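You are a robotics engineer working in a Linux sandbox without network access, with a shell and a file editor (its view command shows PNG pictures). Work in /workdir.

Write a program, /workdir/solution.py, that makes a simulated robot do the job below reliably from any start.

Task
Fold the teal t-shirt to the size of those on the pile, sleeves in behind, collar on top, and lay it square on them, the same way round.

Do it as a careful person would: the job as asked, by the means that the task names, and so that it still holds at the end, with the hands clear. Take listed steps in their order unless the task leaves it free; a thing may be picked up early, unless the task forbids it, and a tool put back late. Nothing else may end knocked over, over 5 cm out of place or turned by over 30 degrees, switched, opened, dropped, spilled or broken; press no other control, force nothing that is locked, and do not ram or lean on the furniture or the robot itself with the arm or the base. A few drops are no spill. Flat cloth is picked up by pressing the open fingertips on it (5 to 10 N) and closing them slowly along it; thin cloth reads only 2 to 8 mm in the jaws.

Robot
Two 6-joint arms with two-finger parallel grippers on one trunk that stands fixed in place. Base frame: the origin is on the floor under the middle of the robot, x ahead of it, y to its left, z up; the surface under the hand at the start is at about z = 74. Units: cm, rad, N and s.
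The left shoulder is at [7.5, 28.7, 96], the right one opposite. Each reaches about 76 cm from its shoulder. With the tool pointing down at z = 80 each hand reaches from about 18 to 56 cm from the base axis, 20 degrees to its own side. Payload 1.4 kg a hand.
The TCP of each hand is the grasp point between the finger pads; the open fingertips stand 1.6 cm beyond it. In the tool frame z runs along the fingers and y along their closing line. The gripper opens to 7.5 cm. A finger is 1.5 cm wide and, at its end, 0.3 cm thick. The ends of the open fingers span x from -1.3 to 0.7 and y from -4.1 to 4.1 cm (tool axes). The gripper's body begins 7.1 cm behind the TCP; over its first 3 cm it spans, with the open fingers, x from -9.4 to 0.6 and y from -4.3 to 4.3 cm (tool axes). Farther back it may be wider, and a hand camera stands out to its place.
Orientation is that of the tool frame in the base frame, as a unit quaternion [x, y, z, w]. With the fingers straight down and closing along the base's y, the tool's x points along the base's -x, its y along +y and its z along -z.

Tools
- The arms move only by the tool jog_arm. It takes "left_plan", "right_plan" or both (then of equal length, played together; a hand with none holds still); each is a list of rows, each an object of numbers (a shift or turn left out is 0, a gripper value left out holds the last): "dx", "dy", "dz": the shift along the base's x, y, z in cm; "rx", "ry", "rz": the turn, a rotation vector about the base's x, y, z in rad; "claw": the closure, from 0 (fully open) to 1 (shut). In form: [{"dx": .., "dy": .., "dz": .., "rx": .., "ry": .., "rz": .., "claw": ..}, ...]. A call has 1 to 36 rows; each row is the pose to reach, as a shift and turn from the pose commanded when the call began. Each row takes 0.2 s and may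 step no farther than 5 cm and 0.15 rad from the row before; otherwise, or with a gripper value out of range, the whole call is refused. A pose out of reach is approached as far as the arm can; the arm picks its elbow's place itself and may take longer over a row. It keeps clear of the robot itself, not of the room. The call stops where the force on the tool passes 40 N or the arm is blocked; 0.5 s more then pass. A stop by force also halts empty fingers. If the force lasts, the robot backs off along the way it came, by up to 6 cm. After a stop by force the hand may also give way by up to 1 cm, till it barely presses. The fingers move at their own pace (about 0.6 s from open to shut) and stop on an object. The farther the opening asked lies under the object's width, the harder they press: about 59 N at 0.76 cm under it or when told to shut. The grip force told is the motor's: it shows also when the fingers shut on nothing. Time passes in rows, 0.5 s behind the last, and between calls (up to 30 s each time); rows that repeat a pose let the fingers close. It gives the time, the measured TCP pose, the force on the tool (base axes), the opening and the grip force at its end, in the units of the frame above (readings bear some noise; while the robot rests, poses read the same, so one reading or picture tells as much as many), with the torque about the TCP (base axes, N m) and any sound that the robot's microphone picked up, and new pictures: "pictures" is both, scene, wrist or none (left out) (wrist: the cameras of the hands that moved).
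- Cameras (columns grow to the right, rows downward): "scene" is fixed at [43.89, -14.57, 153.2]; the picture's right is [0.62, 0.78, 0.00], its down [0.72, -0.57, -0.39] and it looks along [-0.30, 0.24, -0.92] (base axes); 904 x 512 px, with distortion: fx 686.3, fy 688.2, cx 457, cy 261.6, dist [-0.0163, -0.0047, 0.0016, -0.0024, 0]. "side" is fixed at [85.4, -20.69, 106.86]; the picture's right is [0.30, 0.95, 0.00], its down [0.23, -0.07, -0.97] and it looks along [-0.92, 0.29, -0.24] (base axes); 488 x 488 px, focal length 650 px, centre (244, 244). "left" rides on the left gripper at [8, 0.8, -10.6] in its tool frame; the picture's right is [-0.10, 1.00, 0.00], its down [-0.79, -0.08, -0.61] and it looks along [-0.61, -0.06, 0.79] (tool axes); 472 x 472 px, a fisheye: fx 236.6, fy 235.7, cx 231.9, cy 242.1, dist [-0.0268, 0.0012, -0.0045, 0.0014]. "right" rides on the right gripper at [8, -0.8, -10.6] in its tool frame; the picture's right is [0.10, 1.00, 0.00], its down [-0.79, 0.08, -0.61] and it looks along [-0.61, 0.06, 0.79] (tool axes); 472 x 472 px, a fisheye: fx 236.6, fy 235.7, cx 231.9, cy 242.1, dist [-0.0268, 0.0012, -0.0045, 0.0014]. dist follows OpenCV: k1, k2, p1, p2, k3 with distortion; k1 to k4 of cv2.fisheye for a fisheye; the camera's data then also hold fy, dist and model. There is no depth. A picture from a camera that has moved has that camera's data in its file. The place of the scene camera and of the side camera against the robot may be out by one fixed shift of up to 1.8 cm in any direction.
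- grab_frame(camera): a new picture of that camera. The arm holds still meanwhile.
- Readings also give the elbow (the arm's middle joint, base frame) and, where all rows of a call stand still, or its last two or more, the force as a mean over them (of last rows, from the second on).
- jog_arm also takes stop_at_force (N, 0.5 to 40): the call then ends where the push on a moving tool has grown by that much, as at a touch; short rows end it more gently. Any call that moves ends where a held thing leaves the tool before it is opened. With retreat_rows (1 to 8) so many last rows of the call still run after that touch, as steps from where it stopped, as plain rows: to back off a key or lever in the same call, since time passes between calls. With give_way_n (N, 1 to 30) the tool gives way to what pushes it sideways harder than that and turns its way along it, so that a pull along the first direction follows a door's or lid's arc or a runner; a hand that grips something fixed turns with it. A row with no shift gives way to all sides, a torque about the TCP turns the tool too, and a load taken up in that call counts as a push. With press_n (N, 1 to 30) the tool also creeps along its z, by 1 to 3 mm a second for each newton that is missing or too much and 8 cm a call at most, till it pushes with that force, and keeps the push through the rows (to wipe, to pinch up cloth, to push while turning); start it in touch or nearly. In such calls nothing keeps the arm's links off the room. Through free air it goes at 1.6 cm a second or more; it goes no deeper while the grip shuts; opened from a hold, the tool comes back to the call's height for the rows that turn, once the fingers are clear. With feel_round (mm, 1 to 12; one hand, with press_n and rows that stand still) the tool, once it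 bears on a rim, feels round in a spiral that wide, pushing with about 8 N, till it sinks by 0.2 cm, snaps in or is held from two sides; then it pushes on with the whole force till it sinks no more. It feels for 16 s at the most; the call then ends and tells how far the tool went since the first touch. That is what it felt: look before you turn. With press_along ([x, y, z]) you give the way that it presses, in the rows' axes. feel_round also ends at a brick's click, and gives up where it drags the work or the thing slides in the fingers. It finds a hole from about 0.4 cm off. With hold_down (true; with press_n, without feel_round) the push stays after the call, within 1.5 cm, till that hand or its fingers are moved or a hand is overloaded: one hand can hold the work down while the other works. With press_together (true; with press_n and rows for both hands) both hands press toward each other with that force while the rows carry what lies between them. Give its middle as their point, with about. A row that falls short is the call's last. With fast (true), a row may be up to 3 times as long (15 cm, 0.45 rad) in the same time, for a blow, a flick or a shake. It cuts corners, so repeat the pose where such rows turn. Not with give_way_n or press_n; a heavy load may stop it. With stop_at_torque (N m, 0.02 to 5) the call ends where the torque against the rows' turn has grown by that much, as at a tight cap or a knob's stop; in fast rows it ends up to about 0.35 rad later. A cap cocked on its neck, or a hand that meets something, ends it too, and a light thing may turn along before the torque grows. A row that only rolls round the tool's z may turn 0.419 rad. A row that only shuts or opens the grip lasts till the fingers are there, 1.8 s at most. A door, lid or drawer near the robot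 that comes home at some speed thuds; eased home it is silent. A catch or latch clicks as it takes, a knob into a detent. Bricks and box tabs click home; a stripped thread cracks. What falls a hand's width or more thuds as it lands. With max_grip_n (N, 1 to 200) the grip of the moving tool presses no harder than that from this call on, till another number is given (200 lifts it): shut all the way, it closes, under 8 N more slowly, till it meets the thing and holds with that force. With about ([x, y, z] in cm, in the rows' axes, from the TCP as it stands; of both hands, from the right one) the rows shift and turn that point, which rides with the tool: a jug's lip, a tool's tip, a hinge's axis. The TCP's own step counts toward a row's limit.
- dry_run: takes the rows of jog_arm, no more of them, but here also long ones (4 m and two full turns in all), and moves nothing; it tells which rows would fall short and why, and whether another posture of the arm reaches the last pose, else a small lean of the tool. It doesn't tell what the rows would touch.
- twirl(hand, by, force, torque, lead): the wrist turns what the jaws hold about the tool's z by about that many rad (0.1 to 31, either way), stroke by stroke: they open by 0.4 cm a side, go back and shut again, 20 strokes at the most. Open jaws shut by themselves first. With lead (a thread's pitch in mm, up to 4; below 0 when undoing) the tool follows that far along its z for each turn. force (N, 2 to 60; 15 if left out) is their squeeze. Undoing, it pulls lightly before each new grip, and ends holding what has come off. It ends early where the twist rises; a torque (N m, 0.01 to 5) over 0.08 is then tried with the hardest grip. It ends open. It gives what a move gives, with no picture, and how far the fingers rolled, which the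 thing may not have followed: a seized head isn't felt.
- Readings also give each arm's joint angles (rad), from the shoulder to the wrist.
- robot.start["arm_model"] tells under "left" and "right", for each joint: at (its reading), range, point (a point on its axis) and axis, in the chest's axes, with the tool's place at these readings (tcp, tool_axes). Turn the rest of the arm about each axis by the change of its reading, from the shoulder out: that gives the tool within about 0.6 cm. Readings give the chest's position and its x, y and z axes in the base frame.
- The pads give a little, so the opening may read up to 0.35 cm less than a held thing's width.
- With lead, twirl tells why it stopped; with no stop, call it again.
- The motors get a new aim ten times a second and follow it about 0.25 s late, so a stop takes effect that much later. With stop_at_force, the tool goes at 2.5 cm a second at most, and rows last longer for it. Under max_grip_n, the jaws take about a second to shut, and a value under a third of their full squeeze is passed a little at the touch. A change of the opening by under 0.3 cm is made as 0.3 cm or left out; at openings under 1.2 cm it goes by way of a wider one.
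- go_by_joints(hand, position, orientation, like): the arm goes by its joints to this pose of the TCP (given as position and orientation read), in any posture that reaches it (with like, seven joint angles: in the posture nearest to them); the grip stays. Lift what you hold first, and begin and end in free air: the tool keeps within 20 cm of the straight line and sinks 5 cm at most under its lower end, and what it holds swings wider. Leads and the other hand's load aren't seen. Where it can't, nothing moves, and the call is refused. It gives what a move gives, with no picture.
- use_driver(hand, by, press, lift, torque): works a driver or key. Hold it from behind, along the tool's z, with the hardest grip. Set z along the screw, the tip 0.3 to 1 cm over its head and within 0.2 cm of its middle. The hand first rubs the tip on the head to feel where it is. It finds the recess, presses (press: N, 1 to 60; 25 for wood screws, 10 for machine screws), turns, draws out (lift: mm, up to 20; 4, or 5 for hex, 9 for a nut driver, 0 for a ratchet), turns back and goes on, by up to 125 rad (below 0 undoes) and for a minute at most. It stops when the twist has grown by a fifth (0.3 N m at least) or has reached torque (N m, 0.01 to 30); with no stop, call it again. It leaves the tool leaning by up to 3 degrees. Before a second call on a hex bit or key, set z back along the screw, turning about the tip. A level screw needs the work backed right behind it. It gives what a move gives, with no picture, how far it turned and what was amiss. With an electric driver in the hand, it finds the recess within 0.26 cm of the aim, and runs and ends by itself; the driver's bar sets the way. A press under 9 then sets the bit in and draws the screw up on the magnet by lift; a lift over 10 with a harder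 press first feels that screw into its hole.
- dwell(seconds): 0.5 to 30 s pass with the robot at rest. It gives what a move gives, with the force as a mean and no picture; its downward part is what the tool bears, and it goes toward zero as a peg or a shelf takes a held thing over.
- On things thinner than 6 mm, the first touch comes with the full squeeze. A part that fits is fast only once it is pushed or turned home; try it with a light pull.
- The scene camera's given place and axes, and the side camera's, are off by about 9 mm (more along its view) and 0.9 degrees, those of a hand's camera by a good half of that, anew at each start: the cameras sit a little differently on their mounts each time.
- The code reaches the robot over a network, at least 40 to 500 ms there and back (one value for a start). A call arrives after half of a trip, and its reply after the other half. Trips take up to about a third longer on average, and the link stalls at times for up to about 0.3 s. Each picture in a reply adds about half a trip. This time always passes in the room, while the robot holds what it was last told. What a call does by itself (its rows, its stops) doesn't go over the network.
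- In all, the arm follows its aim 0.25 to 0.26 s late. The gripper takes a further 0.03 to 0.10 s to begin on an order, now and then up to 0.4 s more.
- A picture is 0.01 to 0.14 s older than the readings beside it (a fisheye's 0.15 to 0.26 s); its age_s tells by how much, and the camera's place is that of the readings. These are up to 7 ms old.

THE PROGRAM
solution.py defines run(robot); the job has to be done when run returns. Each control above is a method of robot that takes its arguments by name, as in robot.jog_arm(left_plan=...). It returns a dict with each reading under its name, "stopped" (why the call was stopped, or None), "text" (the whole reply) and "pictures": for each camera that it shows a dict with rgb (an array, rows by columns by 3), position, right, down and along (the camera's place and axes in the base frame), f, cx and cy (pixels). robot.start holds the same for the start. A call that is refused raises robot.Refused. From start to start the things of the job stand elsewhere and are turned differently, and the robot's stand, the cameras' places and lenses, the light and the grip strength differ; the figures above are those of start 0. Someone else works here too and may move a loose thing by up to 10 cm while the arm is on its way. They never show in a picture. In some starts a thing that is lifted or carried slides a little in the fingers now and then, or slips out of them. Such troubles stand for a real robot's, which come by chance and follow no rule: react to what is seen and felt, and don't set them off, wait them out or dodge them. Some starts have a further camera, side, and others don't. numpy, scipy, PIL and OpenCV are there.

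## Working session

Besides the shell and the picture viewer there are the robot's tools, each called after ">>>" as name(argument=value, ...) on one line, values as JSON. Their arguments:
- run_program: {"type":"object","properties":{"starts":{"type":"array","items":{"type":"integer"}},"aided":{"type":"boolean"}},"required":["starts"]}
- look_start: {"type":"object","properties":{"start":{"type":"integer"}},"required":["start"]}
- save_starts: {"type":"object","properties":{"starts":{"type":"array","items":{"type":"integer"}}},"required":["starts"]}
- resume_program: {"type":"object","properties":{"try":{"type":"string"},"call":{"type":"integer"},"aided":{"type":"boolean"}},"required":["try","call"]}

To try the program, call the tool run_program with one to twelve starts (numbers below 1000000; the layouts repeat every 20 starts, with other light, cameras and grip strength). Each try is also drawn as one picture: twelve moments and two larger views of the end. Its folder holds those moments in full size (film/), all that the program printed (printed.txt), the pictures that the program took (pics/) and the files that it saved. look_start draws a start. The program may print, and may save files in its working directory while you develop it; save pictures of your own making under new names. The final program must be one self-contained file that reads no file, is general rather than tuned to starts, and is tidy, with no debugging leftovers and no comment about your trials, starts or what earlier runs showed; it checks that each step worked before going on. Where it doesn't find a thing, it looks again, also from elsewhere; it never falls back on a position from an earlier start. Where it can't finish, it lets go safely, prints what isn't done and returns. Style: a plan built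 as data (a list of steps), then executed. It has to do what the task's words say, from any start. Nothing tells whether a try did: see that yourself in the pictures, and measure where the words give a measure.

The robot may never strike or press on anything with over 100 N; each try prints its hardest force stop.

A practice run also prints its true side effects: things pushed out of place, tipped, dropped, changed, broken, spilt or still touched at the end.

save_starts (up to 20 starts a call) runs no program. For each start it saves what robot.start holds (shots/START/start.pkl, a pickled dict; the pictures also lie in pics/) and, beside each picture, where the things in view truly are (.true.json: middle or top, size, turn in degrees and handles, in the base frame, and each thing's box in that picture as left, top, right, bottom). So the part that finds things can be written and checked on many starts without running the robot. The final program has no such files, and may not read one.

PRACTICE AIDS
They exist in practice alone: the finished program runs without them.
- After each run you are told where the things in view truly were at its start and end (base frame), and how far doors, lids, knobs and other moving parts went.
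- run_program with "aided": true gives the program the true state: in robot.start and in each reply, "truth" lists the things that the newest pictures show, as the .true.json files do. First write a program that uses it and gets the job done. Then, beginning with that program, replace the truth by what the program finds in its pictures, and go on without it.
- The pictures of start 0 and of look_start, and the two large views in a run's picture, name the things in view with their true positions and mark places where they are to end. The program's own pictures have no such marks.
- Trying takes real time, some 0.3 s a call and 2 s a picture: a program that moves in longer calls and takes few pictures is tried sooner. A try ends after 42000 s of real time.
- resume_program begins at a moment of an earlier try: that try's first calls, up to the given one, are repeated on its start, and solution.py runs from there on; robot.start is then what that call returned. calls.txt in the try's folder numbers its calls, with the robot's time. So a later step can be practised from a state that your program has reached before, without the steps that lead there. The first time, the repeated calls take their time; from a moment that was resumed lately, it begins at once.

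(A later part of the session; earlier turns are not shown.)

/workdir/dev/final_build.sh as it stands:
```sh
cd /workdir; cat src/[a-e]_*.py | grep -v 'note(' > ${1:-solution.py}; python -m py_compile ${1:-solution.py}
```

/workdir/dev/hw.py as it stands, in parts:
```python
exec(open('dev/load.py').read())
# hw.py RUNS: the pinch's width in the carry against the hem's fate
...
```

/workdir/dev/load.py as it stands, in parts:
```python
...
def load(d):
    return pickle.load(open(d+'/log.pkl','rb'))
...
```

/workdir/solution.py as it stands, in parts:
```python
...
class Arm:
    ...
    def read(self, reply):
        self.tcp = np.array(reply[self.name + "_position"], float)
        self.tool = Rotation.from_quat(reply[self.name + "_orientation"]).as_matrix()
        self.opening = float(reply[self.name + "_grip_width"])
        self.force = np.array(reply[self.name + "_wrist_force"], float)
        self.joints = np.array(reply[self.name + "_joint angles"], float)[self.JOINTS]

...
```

```bash
cd /workdir && cat > dev/variants.py <<'E'
V = dict(film=())
def variant(number):
    return {}
E
sh dev/final_build.sh && wc -l solution.py && awk 'length>120{print FILENAME": "FNR}' solution.py; grep -n "note(\|traceback\|truth\|open(\|import " solution.py; python - <<'E'
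import ast,re
src=open('solution.py').read(); t=ast.parse(src)
names=set()
for n in ast.walk(t):
    if isinstance(n,(ast.FunctionDef,ast.ClassDef)): names.add(n.name)
    if isinstance(n,ast.Name) and isinstance(n.ctx,ast.Store): names.add(n.id)
print([n for n in sorted(names) if len(re.findall(r'\b'+n+r'\b',src))<2])
E
diff old/final_050.py solution.py; cp solution.py old/final_059.py; cp -r src old/src059; cat src/b_view.py src/d_shape.py | grep -v 'note('
```

```text
1232 solution.py
5:import re
6:from contextlib import suppress
7:from functools import partial
8:from typing import Callable, NamedTuple
10:import cv2
11:import numpy as np
12:from scipy.optimize import least_squares
13:from scipy.spatial import cKDTree
14:from scipy.spatial.transform import Rotation
['__getitem__']
632c632
< NOTHING = 0.07                      # fingers shut farther than this hold no cloth
---
> ONE_LAYER, ALL_LAYERS = 0.07, 0.42  # fingers shut farther than this do not hold that much cloth
667a668,670
> # For a pile at these x, the shoulders go so much less far: over a near pile the right hand cannot lean enough to
> # hold up a long collar end.
> SHOULDERS_SHORT = (33, 37), (2.0, 0)
828c831
<     def pinch(self, grips):
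---
>     def pinch(self, grips, least):
837c840
<         require(all(self.hands[name].opening > NOTHING for name in grips), "the fingers shut on nothing")
---
>         require(all(self.hands[name].opening > least for name in grips), "the fingers took too little cloth")
854c857
<     def handle(self, paths, height, legs, steer=None):
---
>     def handle(self, paths, height, legs, steer=None, least=ONE_LAYER):
863c866
<         self.pinch({name: path[0] for name, path in paths.items()})
---
>         self.pinch({name: path[0] for name, path in paths.items()}, least)
1008c1011
<         land = hem - drag - first
---
>         land = hem - drag - first - np.interp(self.pile.origin[0], *SHOULDERS_SHORT)
1131c1134
<         self.handle(paths, TABLE + 1.5, [(3, 3)] * 4)
---
>         self.handle(paths, TABLE + 1.5, [(3, 3)] * 4, least=ALL_LAYERS)
1164c1167
<         require(len(self.collar_end(box.angle, 11.8)[1]) <= 4, "its collar has rolled under", PastMending)
---
>         require(len(self.collar_end(box.angle, 12.4)[1]) <= 2, "its collar has rolled under", PastMending)
# ------------------------------------------------------------------ cameras

MAP_ORIGIN = np.array([8.0, -66.0])     # the table as a picture from above:
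MAP_SIZE = (300, 460)                   # columns run along x, rows along y
MAP_SCALE = 4.0                         # pixels per cm
MAP_XY = MAP_ORIGIN + np.stack(np.meshgrid(*map(np.arange, MAP_SIZE)), -1) / MAP_SCALE


def tealness(rgb):
    """About 3.5 on the teal shirt and -1 on the table; a colour cast shifts both alike."""
    red, green, blue = np.moveaxis(rgb.astype(np.float32), -1, 0)
    return np.where(blue < 1.35 * green + 5, (green - red) / (green + red + 30) / 0.085, 0)


def teal(colours, seen):
    """Which pixels of a map show the teal shirt: it stands out from the table, also where the light pales it."""
    value = tealness(colours)
    table = np.median(np.r_[value[seen & (value < 1)], -1])
    return seen & (value > max(table + 1.9, 0.8))


def yellowness(rgb):
    """Over 1 on the top shirt of the pile, but not on its print."""
    red, green, blue = np.moveaxis(rgb.astype(np.float32), -1, 0)
    return np.where((red > 0.9 * green) & (green > 0.64 * red), (green - blue) / (green + blue + 40) / 0.22, 0)


class View:
    """A picture of a hand's fisheye camera, with the tool's pose as it was read."""

    def __init__(self, picture, tcp, tool, opening):
        self.rgb = np.asarray(picture["rgb"])
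        self.focal = np.array([picture["f"], picture.get("fy", picture["f"])])
        self.centre = np.array([picture["cx"], picture["cy"]])
        self.dist = np.asarray(picture["dist"], float)
        self.axes = np.array([picture[name] for name in ("right", "down", "along")], float)
        self.place = np.array(picture["position"], float)
        self.tcp, self.tool, self.opening = tcp, tool, opening
        self.edges, self.lengths = self.room_edges()

    def stretch(self, angle):
        return 1 + sum(k * angle ** (2 * i + 2) for i, k in enumerate(self.dist[:4]))

    def pixels(self, points):
        local = (points - self.place) @ self.axes.T
        radius = np.hypot(local[..., 0], local[..., 1]) + 1e-9
        angle = np.minimum(np.arctan2(radius, local[..., 2]), 1.4)
        return self.centre + self.focal * local[..., :2] * (angle * self.stretch(angle) / radius)[..., None]

    def rays(self, pixels):
        flat = (pixels - self.centre) / self.focal
        radius = np.linalg.norm(flat, axis=-1, keepdims=True) + 1e-9
        angle = radius
        for _ in range(5):
            angle = radius / self.stretch(angle)
        return np.concatenate([flat / radius * np.sin(angle), np.cos(angle)], -1) @ self.axes

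    def clear(self, rays, margin=0.35):
        """Which rays lie in the picture's circle and pass by the hand's own gripper."""
        local, eye = rays @ self.tool, (self.place - self.tcp) @ self.tool
        reach = eye[0] / np.maximum(-local[..., 0], 1e-3)
        side, depth = np.abs(eye[1] + reach * local[..., 1]), eye[2] + reach * local[..., 2]
        shut = (OPEN - self.opening) / 2
        outer = np.interp(depth, [-9.0, -8.8, -6.5, -4.8, -0.5, 2.3], [1.8, 4.2, 6.6, 6.6, 4.9, 4.2])
        inner = np.interp(depth, [-5.9, -5.7, 0.0, 2.3], [-9.0, 2.5, 3.4, 3.9])
        hidden = ((depth < 2.3 + margin) & (side > inner - shut - margin)
                  & (side < outer - shut * (depth > -6.5) + margin))
        return ~hidden & (rays @ self.axes[2] > np.cos(1.06))

    def fingertip(self, guess):
        """The pixel of the dark finger's point near a guessed pixel."""
        column, row = np.round(guess).astype(int)
        patch = cv2.GaussianBlur(self.rgb[row - 26:row + 40, column - 26:column + 27, 1], (0, 0), 0.6)
        patch = cv2.resize(patch, None, fx=3, fy=3, interpolation=cv2.INTER_CUBIC).astype(float)
        dark, light = np.percentile(patch[-30:], 15), np.percentile(patch[:90], 30)
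        count, labels = cv2.connectedComponents((patch <= dark + 0.4 * abs(light - dark)).astype(np.uint8))
        rows, columns = np.nonzero(labels == 1 + np.bincount(labels[-1], minlength=count)[1:].argmax())
        point = [columns[rows < rows.min() + 6].mean(), rows.min()]
        return np.array([column - 26, row - 26]) + (np.array(point) - 1) / 3

    def mount(self):
        """The camera's place in the tool frame, from where it sees the open fingertips; or None."""
        half = self.opening / 2 + 0.15
        tips = self.tcp + np.array([[0.65, -half, TIP], [0.65, half, TIP]]) @ self.tool.T
        rays = self.rays(np.array([self.fingertip(guess) for guess in self.pixels(tips)]))
        across = [np.eye(3) - np.outer(ray, ray) for ray in rays]
        place = np.linalg.solve(across[0] + across[1], across[0] @ tips[0] + across[1] @ tips[1])
        if np.linalg.norm(across[0] @ (tips[0] - place)) > 0.09 or np.linalg.norm(place - self.place) > 2.2:
            return None
        return (place - self.tcp) @ self.tool

    def room_edges(self):
        """Rays to both ends of the straight edges that belong to neither gripper nor shirts."""
        grey = cv2.GaussianBlur(cv2.cvtColor(self.rgb, cv2.COLOR_RGB2GRAY).astype(np.float32), (0, 0), 0.9)
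        found = cv2.createLineSegmentDetector(cv2.LSD_REFINE_STD, 1.0).detect(np.uint8(np.sqrt(grey * 255)))[0]
        ends = np.zeros((0, 2, 2)) if found is None else found.reshape(-1, 2, 2).astype(float)
        length = np.linalg.norm(ends[:, 0] - ends[:, 1], axis=1)
        middle = ends.mean(1)
        cloth = cv2.dilate(np.uint8(tealness(cv2.blur(self.rgb, (5, 5))) > 2), np.ones((15, 15)))
        column, row = np.clip(middle.astype(int), 0, np.array(grey.shape[::-1]) - 1).T
        keep = (length > 9) & self.clear(self.rays(middle), 1.2) & (cloth[row, column] == 0)
        return self.rays(ends[keep]), length[keep]

    def tilt(self, guess, spread):
        """The turn (a rotation vector) that makes the room's edges run along the base's axes.

        It is sought within about `spread` degrees of the guess. Also gives how well it is known.
        """
        normals = np.cross(self.edges[:, 0], self.edges[:, 1])
        normals /= np.linalg.norm(normals, axis=1, keepdims=True)
        middles = self.edges.sum(1) / np.linalg.norm(self.edges.sum(1), axis=1, keepdims=True)
        lever = np.sqrt(np.maximum(1 - middles ** 2, 0.05))
        noise = (np.radians(0.25) + 0.25 / self.lengths)[:, None]
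        prior = np.radians(spread) ** -2

        steps = np.radians(spread) * np.linspace(-2.1, 2.1, 13)
        trials = np.stack(np.meshgrid(steps, steps, steps), -1).reshape(-1, 3)
        miss = np.abs(normals @ Rotation.from_rotvec(guess + trials).as_matrix().transpose(0, 2, 1)) / lever
        votes = np.exp(-(miss.min(2) / (noise[:, 0] + np.radians(0.8))) ** 2) @ self.lengths
        turn = guess + trials[np.argmax((votes + 1) * (1 - 0.02 * prior * (trials ** 2).sum(1)))]

        for slack in np.radians([1.0, 0.7, 0.5, 0.3, 0.15, 0, 0, 0]):
            turned = normals @ turn_matrix(turn).T
            miss = turned / lever
            weight = (noise + slack) ** -2 / (1 + (miss / (1.5 * (noise + slack))) ** 2) ** 2
            weight *= np.abs(miss) == np.abs(miss).min(1, keepdims=True)
            hessian, slope = prior * np.eye(3), prior * (turn - guess)
            for axis in range(3):
                rate = np.cross(turned, np.eye(3)[axis]) / lever[:, [axis]]
                hessian += (rate * weight[:, [axis]]).T @ rate
                slope += rate.T @ (weight[:, axis] * miss[:, axis])
            turn = turn - np.linalg.solve(hessian, slope)
        return turn, np.sqrt(np.diag(np.linalg.inv(hessian)))

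    def put_right(self, shift, turn, mount):
        """Shift and turn the tool's pose as read, and set the camera on its true mount."""
        self.tcp = self.tcp + shift
        self.tool, self.axes = turn_matrix(turn) @ self.tool, self.axes @ turn_matrix(turn).T
        self.place = self.tcp + self.tool @ mount

    def from_above(self, height):
        """The map's colours as if all lay at this height, and which of its pixels are in sight."""
        points = np.dstack([MAP_XY, np.full(MAP_XY.shape[:2], height)])
        pixels = self.pixels(points).astype(np.float32)
        rays = (points - self.place) / np.linalg.norm(points - self.place, axis=-1, keepdims=True)
        inside = (pixels > 1).all(-1) & (pixels < np.array(self.rgb.shape[1::-1]) - 2).all(-1)
        colours = cv2.remap(self.rgb, pixels[..., 0], pixels[..., 1], cv2.INTER_LINEAR)
        return colours, inside & self.clear(rays)


# ------------------------------------------------------------------ shapes

class Frame(NamedTuple):
    """Flat coordinates on a garment: s runs along the angle, t to the right of it."""
    origin: np.ndarray
    angle: float

    def axes(self):
        return np.array([toward(self.angle), toward(self.angle - 90)])

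    def point(self, s, t):
        return self.origin + np.array([s, t]) @ self.axes()

    def local(self, points):
        return (points - self.origin) @ self.axes().T


class Outline:
    """A patch on the map."""

    def __init__(self, contour, mask, seen):
        self.mask = cv2.drawContours(np.zeros(seen.shape, np.uint8), [contour], 0, 1, -1) > 0
        holes = cv2.findContours(np.uint8(self.mask & (mask == 0)), cv2.RETR_EXTERNAL, cv2.CHAIN_APPROX_NONE)[0]
        hole = max(holes, key=cv2.contourArea, default=np.zeros((0, 1, 2), np.int32))
        self.print = MAP_ORIGIN + hole[:, 0] / MAP_SCALE
        self.points = MAP_ORIGIN + contour[:, 0] / MAP_SCALE
        self.area = self.mask.sum() / MAP_SCALE ** 2
        self.centre = MAP_XY[self.mask].mean(0)
        cut_off = cv2.dilate(np.uint8(~seen), np.ones((5, 5)), borderValue=1)[contour[:, 0, 1], contour[:, 0, 0]] > 0
        self.hidden = cut_off.mean()
        self.edge = self.points[~cut_off]

    @classmethod
    def all_of(cls, mask, seen):
        """The patches of the mask, the largest first."""
        mask = cv2.morphologyEx(np.uint8(mask & seen), cv2.MORPH_OPEN, np.ones((3, 3)))
        contours = cv2.findContours(mask, cv2.RETR_EXTERNAL, cv2.CHAIN_APPROX_NONE)[0]
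        return [cls(contour, mask, seen) for contour in sorted(contours, key=cv2.contourArea, reverse=True)
                if cv2.contourArea(contour) > 20 * MAP_SCALE ** 2]

    def hull_sides(self):
        """The straight sides of the convex hull, as pairs of ends, anticlockwise."""
        hull = cv2.approxPolyDP(cv2.convexHull(np.float32(self.points)), 0.45, True)[:, 0].astype(float)
        return list(zip(hull, np.roll(hull, -1, 0)))

    def box(self, angle):
        """The rectangle of the outline, turned about by the angle: its middle as a frame, its length and width."""
        best = None
        for trial in angle + np.arange(-44, 45, 1.0):
            local = Frame(self.centre, trial).local(self.points)
            low, high = np.percentile(local, [4, 96], axis=0)
            misfit = np.minimum(np.abs(np.c_[local - low, local - high]).min(1), 1.5).mean()
            if best is None or misfit < best[0]:
                best = misfit, Frame(Frame(self.centre, trial).point(*(low + high) / 2), trial), *(high - low)
        return best[1:]


def corner(local, s, t):
    """The point that lies farthest in the direction (s, t)."""
    return local[np.argmax(local @ [s, t])]


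def fit_line(points, angle):
    """A frame along the line through most of the points, pointing about along the angle."""
    dx, dy, x, y = cv2.fitLine(np.float32(points), cv2.DIST_HUBER, 0.2, 0.01, 0.01)[:, 0]
    return Frame(np.array([x, y], float), angle + (bearing([dx, dy]) - angle + 90) % 180 - 90)


def free_depth(colours, seen, shirt):
    """From which x to which x the table is clear in front of the robot."""
    colours = cv2.blur(colours, (3, 3)).astype(float) + 4
    tint, light = np.log(colours[..., 0] / colours[..., 2]), colours[..., 1]
    near = cv2.dilate(np.uint8(shirt.mask), np.ones((9, 9))) > 0
    ring = (cv2.dilate(np.uint8(shirt.mask), np.ones((33, 33))) > 0) & ~near & seen
    bare = (np.abs(tint - np.median(tint[ring]) - 0.1) < 0.42) & (light > 0.3 * np.median(light[ring]))
    band = seen & (np.abs(MAP_XY[..., 1]) < 17)
    taken = ((~bare & ~near & band).sum(0) > 0.3 * band.sum(0)) | (band.sum(0) < 40)
    xs = MAP_XY[0, :, 0]
    return (xs[taken & (xs < shirt.centre[0])].max(initial=xs[0]),
            xs[taken & (xs > shirt.centre[0])].min(initial=xs[-1]))


def find_shirt(colours, seen, farthest):
    patches = Outline.all_of(teal(colours, seen) & (MAP_XY[..., 0] < farthest + 3.5), seen)
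    return patches[0] if patches and patches[0].area > 150 else None


def find_pile(colours, seen):
    """The yellow patch that is a rectangle and bears a print."""
    for patch in Outline.all_of(yellowness(colours) > 1, seen):
        if 250 < patch.area < 500 and patch.area > 0.85 * np.prod(cv2.minAreaRect(np.float32(patch.points))[1]):
            if print_on(patch, colours) is not None:
                return patch
    return None


def print_on(patch, colours):
    """The middle of the round, orange print on a yellow patch, or None."""
    inner = cv2.erode(np.uint8(patch.mask), np.ones((13, 13))) > 0
    redness = cv2.GaussianBlur((colours[..., 0] + 1.0) / (colours[..., 1] + 1.0), (0, 0), 1.5)
    for spot in Outline.all_of(redness > np.percentile(redness[inner], [40, 93]).mean(), inner):
        if spot.area > 0.8 * np.pi * cv2.minEnclosingCircle(np.float32(spot.points))[1] ** 2:
            return spot.centre
    return None


def slip_of(view, outline, spot, height):
    """By how much a hand above the spot is truly off from where it is taken to be, against the outline.

    Also gives the share of the edges near the spot that do not agree with the outline.
    """
    colours, seen = view.from_above(height)
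    edge = np.concatenate([patch.edge for patch in Outline.all_of(teal(colours, seen), seen)] + [np.zeros((0, 2))])
    edge = edge[np.linalg.norm(edge - spot[:2], axis=1) < 16][::2]
    if len(edge) < 15:
        return np.zeros(3), 1.0
    known, rays = cKDTree(np.r_[outline.points, outline.print]), (edge - view.place[:2]) / (view.place[2] - spot[2])
    weights = np.exp(-(np.linalg.norm(edge - spot[:2], axis=1) / 12) ** 2)

    def gaps(slip):
        return known.query(edge + slip[:2] + rays * slip[2])[0]

    trials = [np.array([x, y, 0.0]) for x in range(-5, 6) for y in range(-5, 6)]
    guess = min(trials, key=lambda slip: np.minimum(gaps(slip), 1.5) @ weights + 0.2 * np.linalg.norm(slip))
    slip = least_squares(lambda slip: np.r_[weights * gaps(slip), slip * [0.15, 0.15, 0.5]], guess + 0.05,
                         bounds=([-6, -6, -1.5], [6, 6, 1.5]), loss="soft_l1", f_scale=0.25).x
    return slip, float((gaps(slip) > 1.0) @ weights / weights.sum())
```

>>> run_program(starts=[102001,102022,102044,102066,102087,102108,102130,102153,102174,102197,102209,102220], aided=false)

```text
start 102001: the program ran to its end; ended at 166 s after 83 calls; force stops 0; side effects: none; picture: runs/059_start102001/film.png
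truly, at the start (base frame, cm): teal t-shirt middle [35.4, 1.2, 75.2], its own corners (two of the hem, then the upper outer ends) [[38.2, 19.5, 75.1], [34.6, 15.7, 74.2], [48.2, 9.2, 74.9], [39.3, -7.7, 74.6]], the middle of its top edge [41.2, -15.5, 74.2], 47% lying open; folded yellow t-shirt middle [37.7, -45.8, 77.1], turned -79.0 degrees; folded white t-shirt middle [37.7, -44.8, 75.0], turned -81.0 degrees
truly, at the end (base frame, cm): teal t-shirt middle [35.6, -45.2, 79.4], its own corners (two of the hem, then the upper outer ends) [[39.6, -38.6, 79.8], [41.7, -49.4, 79.1], [38.5, -41.0, 79.0], [38.4, -46.6, 79.4]], the middle of its top edge [48.2, -45.0, 78.3], 31% lying open; folded yellow t-shirt middle [37.2, -44.5, 77.1], turned -81.0 degrees; folded white t-shirt middle [37.3, -44.0, 75.0], turned -82.0 degrees
The shirt lies folded on the pile.

start 102022: the program ran to its end; ended at 186 s after 83 calls; force stops 0; side effects: none; picture: runs/059_start102022/film.png
truly, at the start (base frame, cm): teal t-shirt middle [46.5, -1.5, 75.2], its own corners (two of the hem, then the upper outer ends) [[50.9, 16.5, 75.1], [46.9, 13.0, 74.2], [59.9, 5.4, 74.8], [49.7, -10.7, 74.6]], the middle of its top edge [50.9, -18.7, 74.2], 47% lying open; folded yellow t-shirt middle [42.2, -40.6, 77.1], turned -84.0 degrees; folded white t-shirt middle [42.2, -39.9, 75.0], turned -87.0 degrees
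truly, at the end (base frame, cm): teal t-shirt middle [41.4, -39.6, 79.4], its own corners (two of the hem, then the upper outer ends) [[47.7, -35.1, 79.2], [47.8, -43.1, 79.3], [45.9, -43.0, 79.2], [42.9, -40.4, 80.1]], the middle of its top edge [53.0, -39.0, 78.3], 30% lying open; folded yellow t-shirt middle [42.8, -39.5, 77.1], turned -87.0 degrees; folded white t-shirt middle [43.0, -39.2, 75.0], turned -87.0 degrees
The shirt lies folded on the pile.

start 102044: the program ran to its end; ended at 168 s after 78 calls; force stops 0; side effects: none; picture: runs/059_start102044/film.png
truly, at the start (base frame, cm): teal t-shirt middle [39.6, -1.8, 75.2], its own corners (two of the hem, then the upper outer ends) [[47.1, 15.1, 75.1], [42.6, 12.4, 74.2], [54.1, 2.6, 74.8], [41.0, -11.5, 74.6]], the middle of its top edge [40.8, -19.5, 74.2], 47% lying open; folded yellow t-shirt middle [38.6, -40.8, 77.1], turned -78.0 degrees; folded white t-shirt middle [38.5, -39.9, 75.0], turned -80.0 degrees
truly, at the end (base frame, cm): teal t-shirt middle [37.9, -39.8, 79.4], its own corners (two of the hem, then the upper outer ends) [[45.6, -34.8, 79.0], [44.4, -43.0, 79.0], [41.4, -36.1, 79.0], [37.8, -38.4, 79.7]], the middle of its top edge [49.2, -37.1, 78.3], 30% lying open; folded yellow t-shirt middle [39.0, -39.2, 77.1], turned -81.0 degrees; folded white t-shirt middle [39.0, -38.7, 75.0], turned -82.0 degrees
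The shirt lies folded on the pile.

start 102066: the program ran to its end; ended at 188 s after 89 calls; force stops 0; side effects: none; picture: runs/059_start102066/film.png
truly, at the start (base frame, cm): teal t-shirt middle [33.9, -9.5, 75.2], its own corners (two of the hem, then the upper outer ends) [[41.1, 7.6, 75.1], [36.7, 4.7, 74.2], [48.3, -4.8, 74.8], [35.5, -19.1, 74.6]], the middle of its top edge [35.5, -27.2, 74.2], 47% lying open; folded yellow t-shirt middle [44.9, -46.7, 77.1], turned -95.0 degrees; folded white t-shirt middle [44.7, -46.8, 75.0], turned -98.0 degrees
truly, at the end (base frame, cm): teal t-shirt middle [43.6, -45.3, 79.4], its own corners (two of the hem, then the upper outer ends) [[49.5, -41.5, 79.1], [49.1, -47.9, 79.1], [47.6, -42.5, 79.6], [45.8, -47.6, 79.6]], the middle of its top edge [55.6, -48.5, 78.3], 30% lying open; folded yellow t-shirt middle [44.9, -45.8, 77.1], turned -99.0 degrees; folded white t-shirt middle [44.6, -46.1, 75.0], turned -97.0 degrees; wooden cruet stand middle [73.6, -44.0, 75.3], turned 90.0 degrees
The shirt lies folded on the pile.

start 102087: the program ran to its end; ended at 184 s after 91 calls; force stops 0; side effects: none; picture: runs/059_start102087/film.png
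truly, at the start (base frame, cm): teal t-shirt middle [30.7, -2.2, 75.2], its own corners (two of the hem, then the upper outer ends) [[36.2, 15.5, 75.1], [32.0, 12.3, 74.2], [44.5, 3.9, 74.9], [33.3, -11.6, 74.6]], the middle of its top edge [34.0, -19.6, 74.2], 47% lying open; folded yellow t-shirt middle [32.5, -40.8, 77.1], turned -71.0 degrees; folded white t-shirt middle [32.3, -40.3, 75.0], turned -74.0 degrees; checked napkin middle [68.9, -0.5, 75.3], its own corners [[83.1, 14.2, 74.0], [57.3, 17.0, 74.0], [58.0, -17.0, 74.0], [74.2, -18.6, 74.0]], 65% lying open
truly, at the end (base frame, cm): teal t-shirt middle [30.1, -39.6, 79.6], its own corners (two of the hem, then the upper outer ends) [[38.1, -32.7, 78.9], [24.7, -36.6, 78.3], [33.7, -46.7, 79.1], [31.3, -40.2, 80.1]], the middle of its top edge [43.5, -38.3, 78.3], 30% lying open; folded yellow t-shirt middle [32.5, -39.5, 77.1], turned -77.0 degrees; folded white t-shirt middle [32.4, -39.1, 75.0], turned -78.0 degrees; bread basket middle [69.0, 34.0, 76.0], turned 90.0 degrees
The shirt lies folded on the pile.

start 102108: the program ran to its end; ended at 173 s after 83 calls; force stops 0; side effects: none; picture: runs/059_start102108/film.png
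truly, at the start (base frame, cm): teal t-shirt middle [42.7, -8.5, 75.2], its own corners (two of the hem, then the upper outer ends) [[49.6, 8.7, 75.1], [45.2, 5.8, 74.2], [57.0, -3.5, 74.8], [44.5, -18.1, 74.6]], the middle of its top edge [44.6, -26.1, 74.2], 47% lying open; folded yellow t-shirt middle [38.4, -49.8, 77.1], turned -105.0 degrees; folded white t-shirt middle [38.2, -49.6, 75.0], turned -107.0 degrees
truly, at the end (base frame, cm): teal t-shirt middle [37.5, -47.5, 79.4], its own corners (two of the hem, then the upper outer ends) [[45.0, -46.2, 79.1], [41.7, -52.0, 78.9], [41.6, -44.6, 79.8], [39.2, -48.8, 79.6]], the middle of its top edge [49.0, -50.7, 78.3], 29% lying open; folded yellow t-shirt middle [39.1, -48.5, 77.1], turned -104.0 degrees; folded white t-shirt middle [39.1, -48.5, 75.0], turned -105.0 degrees
The shirt lies folded on the pile.

start 102130: the program ran to its end; ended at 179 s after 83 calls; force stops 0; side effects: none; picture: runs/059_start102130/film.png
truly, at the start (base frame, cm): teal t-shirt middle [33.3, 0.1, 75.2], its own corners (two of the hem, then the upper outer ends) [[39.2, 17.7, 75.1], [34.9, 14.5, 74.2], [47.3, 5.9, 74.8], [35.7, -9.4, 74.6]], the middle of its top edge [36.2, -17.4, 74.2], 48% lying open; folded yellow t-shirt middle [45.3, -40.6, 77.1], turned -74.0 degrees; folded white t-shirt middle [45.2, -39.9, 75.0], turned -76.0 degrees
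truly, at the end (base frame, cm): teal t-shirt middle [44.0, -38.9, 79.5], its own corners (two of the hem, then the upper outer ends) [[49.4, -31.8, 79.8], [49.6, -38.9, 79.0], [48.6, -35.3, 78.8], [45.3, -39.3, 79.3]], the middle of its top edge [55.3, -36.4, 78.3], 29% lying open; folded yellow t-shirt middle [45.0, -39.3, 77.1], turned -74.0 degrees; folded white t-shirt middle [44.9, -39.0, 75.0], turned -75.0 degrees; wooden cruet stand middle [73.6, -39.0, 75.3], turned 90.0 degrees
The shirt lies folded on the pile.

start 102153: the program ran to its end; ended at 202 s after 94 calls; force stops 0; side effects: none; picture: runs/059_start102153/film.png
truly, at the start (base frame, cm): teal t-shirt middle [47.9, -3.9, 75.2], its own corners (two of the hem, then the upper outer ends) [[57.4, 12.0, 75.1], [52.6, 9.8, 74.2], [62.8, -1.2, 74.9], [48.2, -13.7, 74.6]], the middle of its top edge [47.0, -21.6, 74.2], 47% lying open; folded yellow t-shirt middle [45.6, -40.3, 77.1], turned -91.0 degrees; folded white t-shirt middle [45.4, -40.1, 75.0], turned -93.0 degrees
truly, at the end (base frame, cm): teal t-shirt middle [44.0, -39.6, 79.4], its own corners (two of the hem, then the upper outer ends) [[51.1, -35.3, 78.8], [48.8, -42.4, 78.9], [46.6, -39.0, 79.7], [44.9, -39.3, 79.2]], the middle of its top edge [56.1, -41.8, 78.3], 30% lying open; folded yellow t-shirt middle [45.5, -39.7, 77.1], turned -93.0 degrees; folded white t-shirt middle [45.4, -39.9, 75.0], turned -94.0 degrees
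The shirt lies folded on the pile.

start 102174: the program ran to its end; ended at 175 s after 85 calls; force stops 0; side effects: none; picture: runs/059_start102174/film.png
truly, at the start (base frame, cm): teal t-shirt middle [31.9, 2.0, 75.2], its own corners (two of the hem, then the upper outer ends) [[37.0, 19.8, 75.1], [33.0, 16.5, 74.2], [45.6, 8.4, 74.8], [34.6, -7.4, 74.6]], the middle of its top edge [35.5, -15.3, 74.2], 47% lying open; folded yellow t-shirt middle [42.6, -34.2, 77.1], turned -68.0 degrees; folded white t-shirt middle [42.4, -33.8, 75.0], turned -71.0 degrees
truly, at the end (base frame, cm): teal t-shirt middle [41.4, -33.7, 79.4], its own corners (two of the hem, then the upper outer ends) [[45.4, -26.9, 79.0], [47.2, -34.3, 79.0], [45.2, -28.4, 78.7], [44.0, -35.2, 79.6]], the middle of its top edge [52.7, -30.7, 78.3], 30% lying open; folded yellow t-shirt middle [42.3, -33.1, 77.1], turned -71.0 degrees; folded white t-shirt middle [42.2, -33.0, 75.0], turned -72.0 degrees; wooden cruet stand middle [68.6, -29.0, 75.3], turned 90.0 degrees
The shirt lies folded on the pile.

start 102197: the program ran to its end; ended at 175 s after 78 calls; force stops 0; side effects: none; picture: runs/059_start102197/film.png
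truly, at the start (base frame, cm): teal t-shirt middle [37.2, -8.7, 75.2], its own corners (two of the hem, then the upper outer ends) [[39.5, 9.7, 75.1], [36.0, 5.8, 74.2], [49.8, -0.3, 74.9], [41.4, -17.5, 74.6]], the middle of its top edge [43.5, -25.3, 74.2], 47% lying open; folded yellow t-shirt middle [40.4, -47.6, 77.1], turned -74.0 degrees; folded white t-shirt middle [40.2, -46.8, 75.0], turned -76.0 degrees
truly, at the end (base frame, cm): teal t-shirt middle [39.7, -47.2, 79.4], its own corners (two of the hem, then the upper outer ends) [[43.9, -40.9, 79.2], [44.7, -47.6, 79.0], [43.2, -41.9, 78.8], [41.9, -47.8, 79.5]], the middle of its top edge [51.5, -43.4, 78.3], 31% lying open; folded yellow t-shirt middle [40.6, -46.6, 77.1], turned -76.0 degrees; folded white t-shirt middle [40.6, -46.1, 75.0], turned -77.0 degrees; wooden cruet stand middle [68.6, -44.0, 75.3], turned 90.0 degrees
The shirt lies folded on the pile.

start 102209: the program ran to its end; ended at 160 s after 78 calls; force stops 0; side effects: none; picture: runs/059_start102209/film.png
truly, at the start (base frame, cm): teal t-shirt middle [42.6, 7.1, 75.2], its own corners (two of the hem, then the upper outer ends) [[46.1, 25.3, 75.1], [42.3, 21.6, 74.2], [55.7, 14.7, 74.8], [46.2, -2.0, 74.6]], the middle of its top edge [47.8, -9.9, 74.2], 47% lying open; folded yellow t-shirt middle [47.8, -35.4, 77.1], turned -77.0 degrees; folded white t-shirt middle [47.7, -34.5, 75.0], turned -79.0 degrees
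truly, at the end (base frame, cm): teal t-shirt middle [47.2, -34.0, 79.4], its own corners (two of the hem, then the upper outer ends) [[54.5, -27.5, 79.1], [54.4, -34.9, 78.9], [50.7, -29.8, 79.4], [47.5, -34.0, 79.6]], the middle of its top edge [58.1, -31.5, 78.3], 29% lying open; folded yellow t-shirt middle [47.6, -33.6, 77.1], turned -77.0 degrees; folded white t-shirt middle [47.5, -33.1, 75.0], turned -79.0 degrees; wooden cruet stand middle [73.6, -29.0, 75.3], turned 90.0 degrees
The shirt lies folded on the pile.

start 102220: the program ran to its end; ended at 174 s after 78 calls; force stops 0; side effects: none; picture: runs/059_start102220/film.png
truly, at the start (base frame, cm): teal t-shirt middle [39.4, 2.7, 75.2], its own corners (two of the hem, then the upper outer ends) [[42.2, 21.0, 75.1], [38.6, 17.2, 74.2], [52.2, 10.7, 74.9], [43.3, -6.2, 74.6]], the middle of its top edge [45.2, -14.0, 74.2], 47% lying open; folded yellow t-shirt middle [45.3, -38.8, 77.1], turned -102.0 degrees; folded white t-shirt middle [45.1, -38.8, 75.0], turned -104.0 degrees
truly, at the end (base frame, cm): teal t-shirt middle [45.0, -37.2, 79.5], its own corners (two of the hem, then the upper outer ends) [[53.3, -34.0, 79.2], [49.1, -42.4, 79.1], [50.3, -36.6, 79.2], [46.6, -36.7, 79.3]], the middle of its top edge [56.0, -41.0, 78.3], 29% lying open; folded yellow t-shirt middle [45.4, -37.6, 77.1], turned -109.0 degrees; folded white t-shirt middle [44.8, -37.5, 75.0], turned -109.0 degrees; wooden cruet stand middle [73.6, -34.0, 75.3], turned 90.0 degrees
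The shirt lies folded on the pile.
```

```bash
cd /workdir && cmp solution.py old/final_059.py && cat > runs/059.txt <<'E'
102001 35.6 -45.2 48.2 -45.0 37.2 -44.5 -81
102022 41.4 -39.6 53.0 -39.0 42.8 -39.5 -87
102044 37.9 -39.8 49.2 -37.1 39.0 -39.2 -81
102066 43.6 -45.3 55.6 -48.5 44.9 -45.8 -99
102087 30.1 -39.6 43.5 -38.3 32.5 -39.5 -77
102108 37.5 -47.5 49.0 -50.7 39.1 -48.5 -104
102130 44.0 -38.9 55.3 -36.4 45.0 -39.3 -74
102153 44.0 -39.6 56.1 -41.8 45.5 -39.7 -93
102174 41.4 -33.7 52.7 -30.7 42.3 -33.1 -71
102197 39.7 -47.2 51.5 -43.4 40.6 -46.6 -76
102209 47.2 -34.0 58.1 -31.5 47.6 -33.6 -77
102220 45.0 -37.2 56.0 -41.0 45.4 -37.6 -109
E
python dev/fin.py 059 < runs/059.txt
```

```text
start   length width fill rough turn | middle s,t | neck s,t | edges back,front,left,right
102001   22.2  20.0  0.94  4.7    0 | [-1.7  0.4] [-0.7  2.2] [ 1.  -1.5  0.3  1. ]
102022   22.1  19.6  0.95  3.3    0 | [-1.4  0. ] [-1.2  0. ] [ 0.8 -1.4  0.4  0.4]
102044   21.4  19.6  0.95  3.7    3 | [-1.2  0.4] [-1.  -0.5] [ 0.2 -1.7  0.8  0.8]
102066   22.5  19.2  0.96  3.5    2 | [-1.4 -0.3] [-0.5  1. ] [ 1.  -1.1  0.6 -0. ]
102087   22.9  19.1  0.91 11.2    4 | [-2.4 -0.4] [-0.5  1.3] [ 1.9 -1.8  0.8 -0.1]
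102108   21.8  18.6  0.96  2.8    1 | [-1.8 -0.6] [-1.3 -0.3] [ 1.  -1.7  0.6 -0.8]
102130   21.8  19.4  0.94  3.7    0 | [-0.9 -0.7] [-0.7  0.1] [ 0.1 -1.1  0.9 -0.2]
102153   22.6  19.5  0.94  2.8   -1 | [-1.5 -0. ] [-0.8  1.5] [ 1.  -1.1  0.4  0.5]
102174   22.3  20.3  0.96  4.1   -1 | [-1.   0.3] [-0.8  1.1] [ 0.5 -0.7  0.6  1.1]
102197   22.2  19.9  0.93  5.3    4 | [-1.   0.4] [-0.1 -0.5] [ 0.3 -1.   0.5  1.1]
102209   20.9  19.9  0.96  3.6    0 | [-0.5  0.3] [-0.7  0.3] [-0.6 -1.2  0.4  0.7]
102220   21.7  19.7  0.94  2.8    1 | [-0.5 -0.2] [-0.3 -0.2] [-0.1 -0.9  1.   0.2]
```

View /workdir/view/g.jpg

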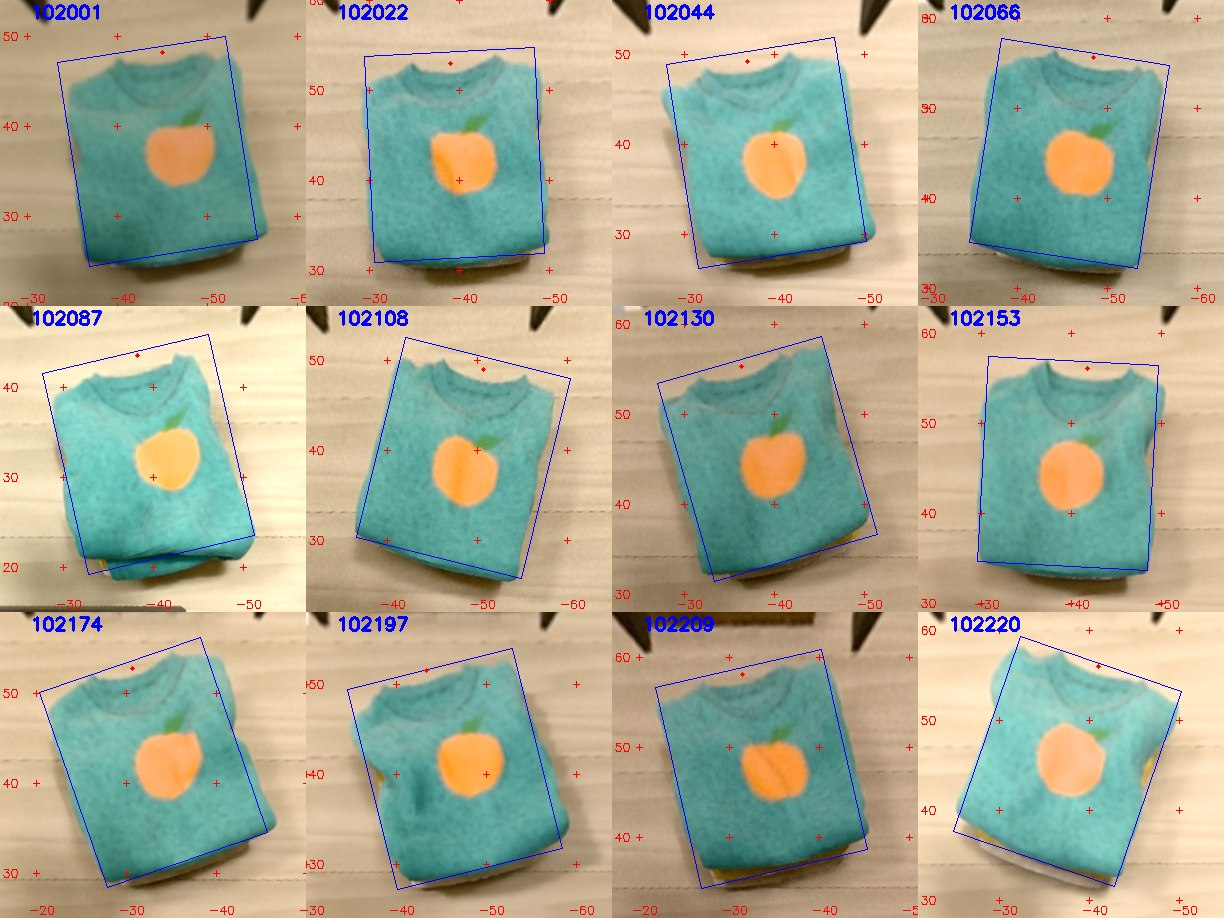

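View /workdir/runs/059_start102087/film.png

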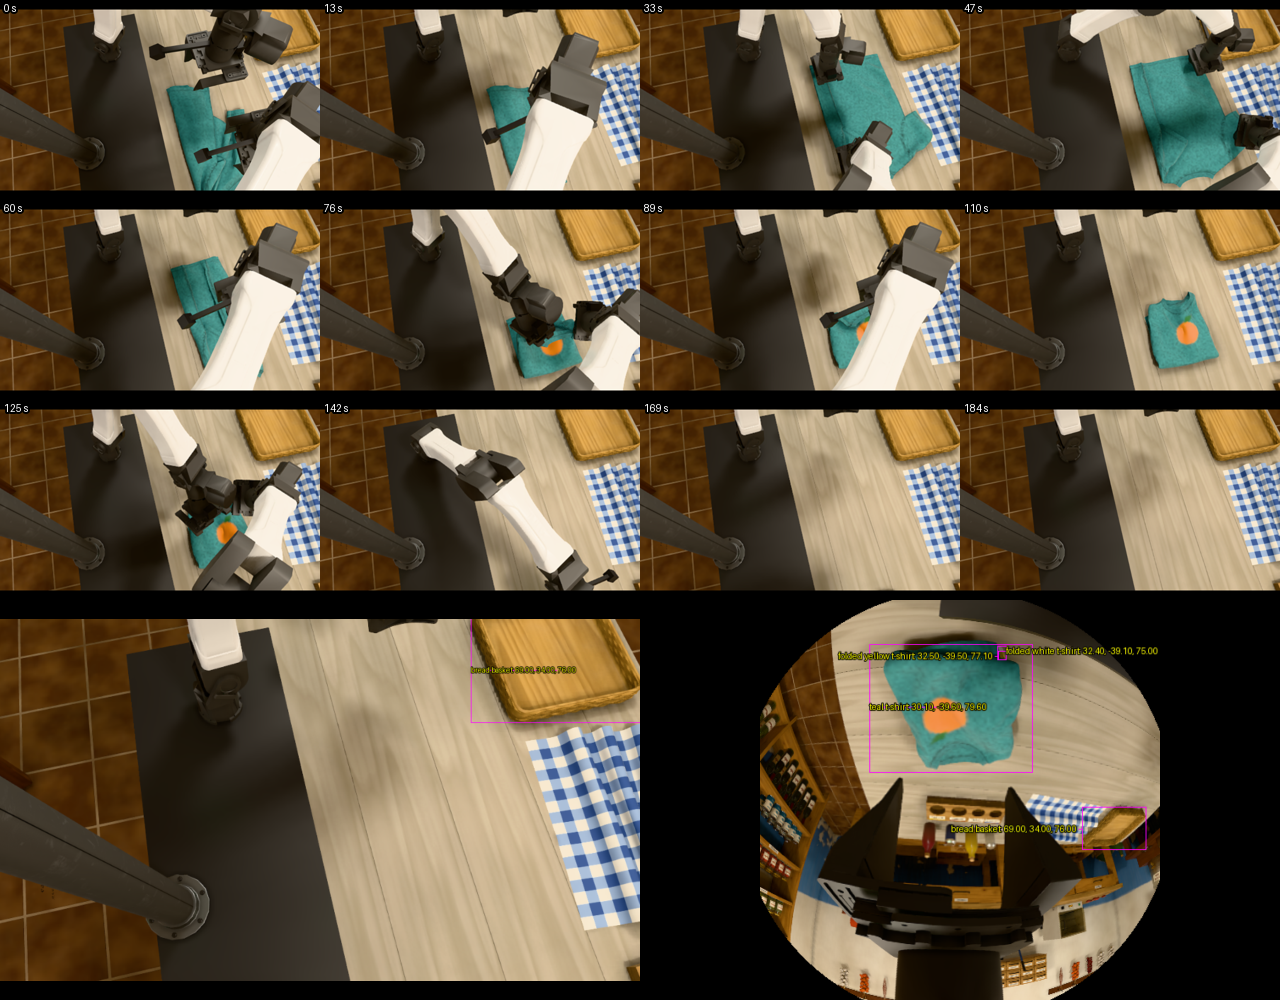

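```bash
cd /workdir && d=runs/059_start102087; ls $d $d/pics | tr '\n' ' '; echo; sed -n 40,75p $d/calls.txt | cut -c1-220
```

```text
runs/059_start102087: calls.txt film film.png pics printed.txt solution.py  runs/059_start102087/pics: 000_left.json 000_left.png 000_right.json 000_right.png 000_scene.json 000_scene.png 000_side.json 000_side.png 002_right.json 002_right.png 004_right.json 004_right.png 007_right.json 007_right.png 009_right.json 009_right.png 010_left.json 010_left.png 015_left.json 015_left.png 016_right.json 016_right.png 028_right.json 028_right.png 030_left.json 030_left.png 031_right.json 031_right.png 041_right.json 041_right.png 044_left.json 044_left.png 046_right.json 046_right.png 053_left.json 053_left.png 055_left.json 055_left.png 057_left.json 057_left.png 064_right.json 064_right.png 071_right.json 071_right.png 073_right.json 073_right.png 080_right.json 080_right.png 084_left.json 084_left.png 085_right.json 085_right.png 098_right.json 098_right.png 107_right.json 107_right.png 110_right.json 110_right.png 116_right.json 116_right.png 
40 76.1 s jog_arm
41 76.3 s grab_frame
42 77.7 s dwell
43 77.9 s grab_frame
44 79.2 s dwell
45 79.4 s grab_frame
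46 81.4 s jog_arm
47 83.2 s jog_arm
48 85.5 s jog_arm
49 88.9 s jog_arm
50 89.1 s grab_frame
51 93.6 s jog_arm
52 94.9 s jog_arm
53 97.4 s jog_arm
54 100.8 s jog_arm
55 101.0 s grab_frame
56 104.0 s jog_arm
57 104.2 s grab_frame
58 105.9 s dry_run
59 109.6 s jog_arm
60 115.4 s jog_arm
61 119.2 s jog_arm
62 119.4 s grab_frame
63 121.0 s dry_run
64 124.6 s jog_arm
65 124.8 s grab_frame
66 125.3 s grab_frame
67 128.4 s jog_arm
68 130.6 s jog_arm
69 133.5 s jog_arm
70 137.8 s jog_arm
71 140.0 s jog_arm
72 141.7 s jog_arm
73 143.5 s jog_arm
74 145.4 s jog_arm
75 150.8 s jog_arm
```

```bash
cd /workdir && cat > dev/pz.py <<'E'
exec(open('dev/load.py').read())
A=np.array([[0.10,1,0],[-0.79,0.08,-0.61],[-0.61,0.06,0.79]]); A=Rotation.from_matrix(A).as_matrix()
d='runs/059_start102087/pics/'; ims=[]
for n in ('053_left','064_right','071_right','073_right','084_left','085_right','098_right','116_right'):
    im=cv2.imread(d+n+'.png'); cv2.putText(im,n,(5,20),0,0.7,(0,0,255),2); ims.append(im)
cv2.imwrite('view/g.jpg',np.vstack([np.hstack(ims[:4]),np.hstack(ims[4:])]))
E
python dev/pz.py
```

```text
(no output)
```

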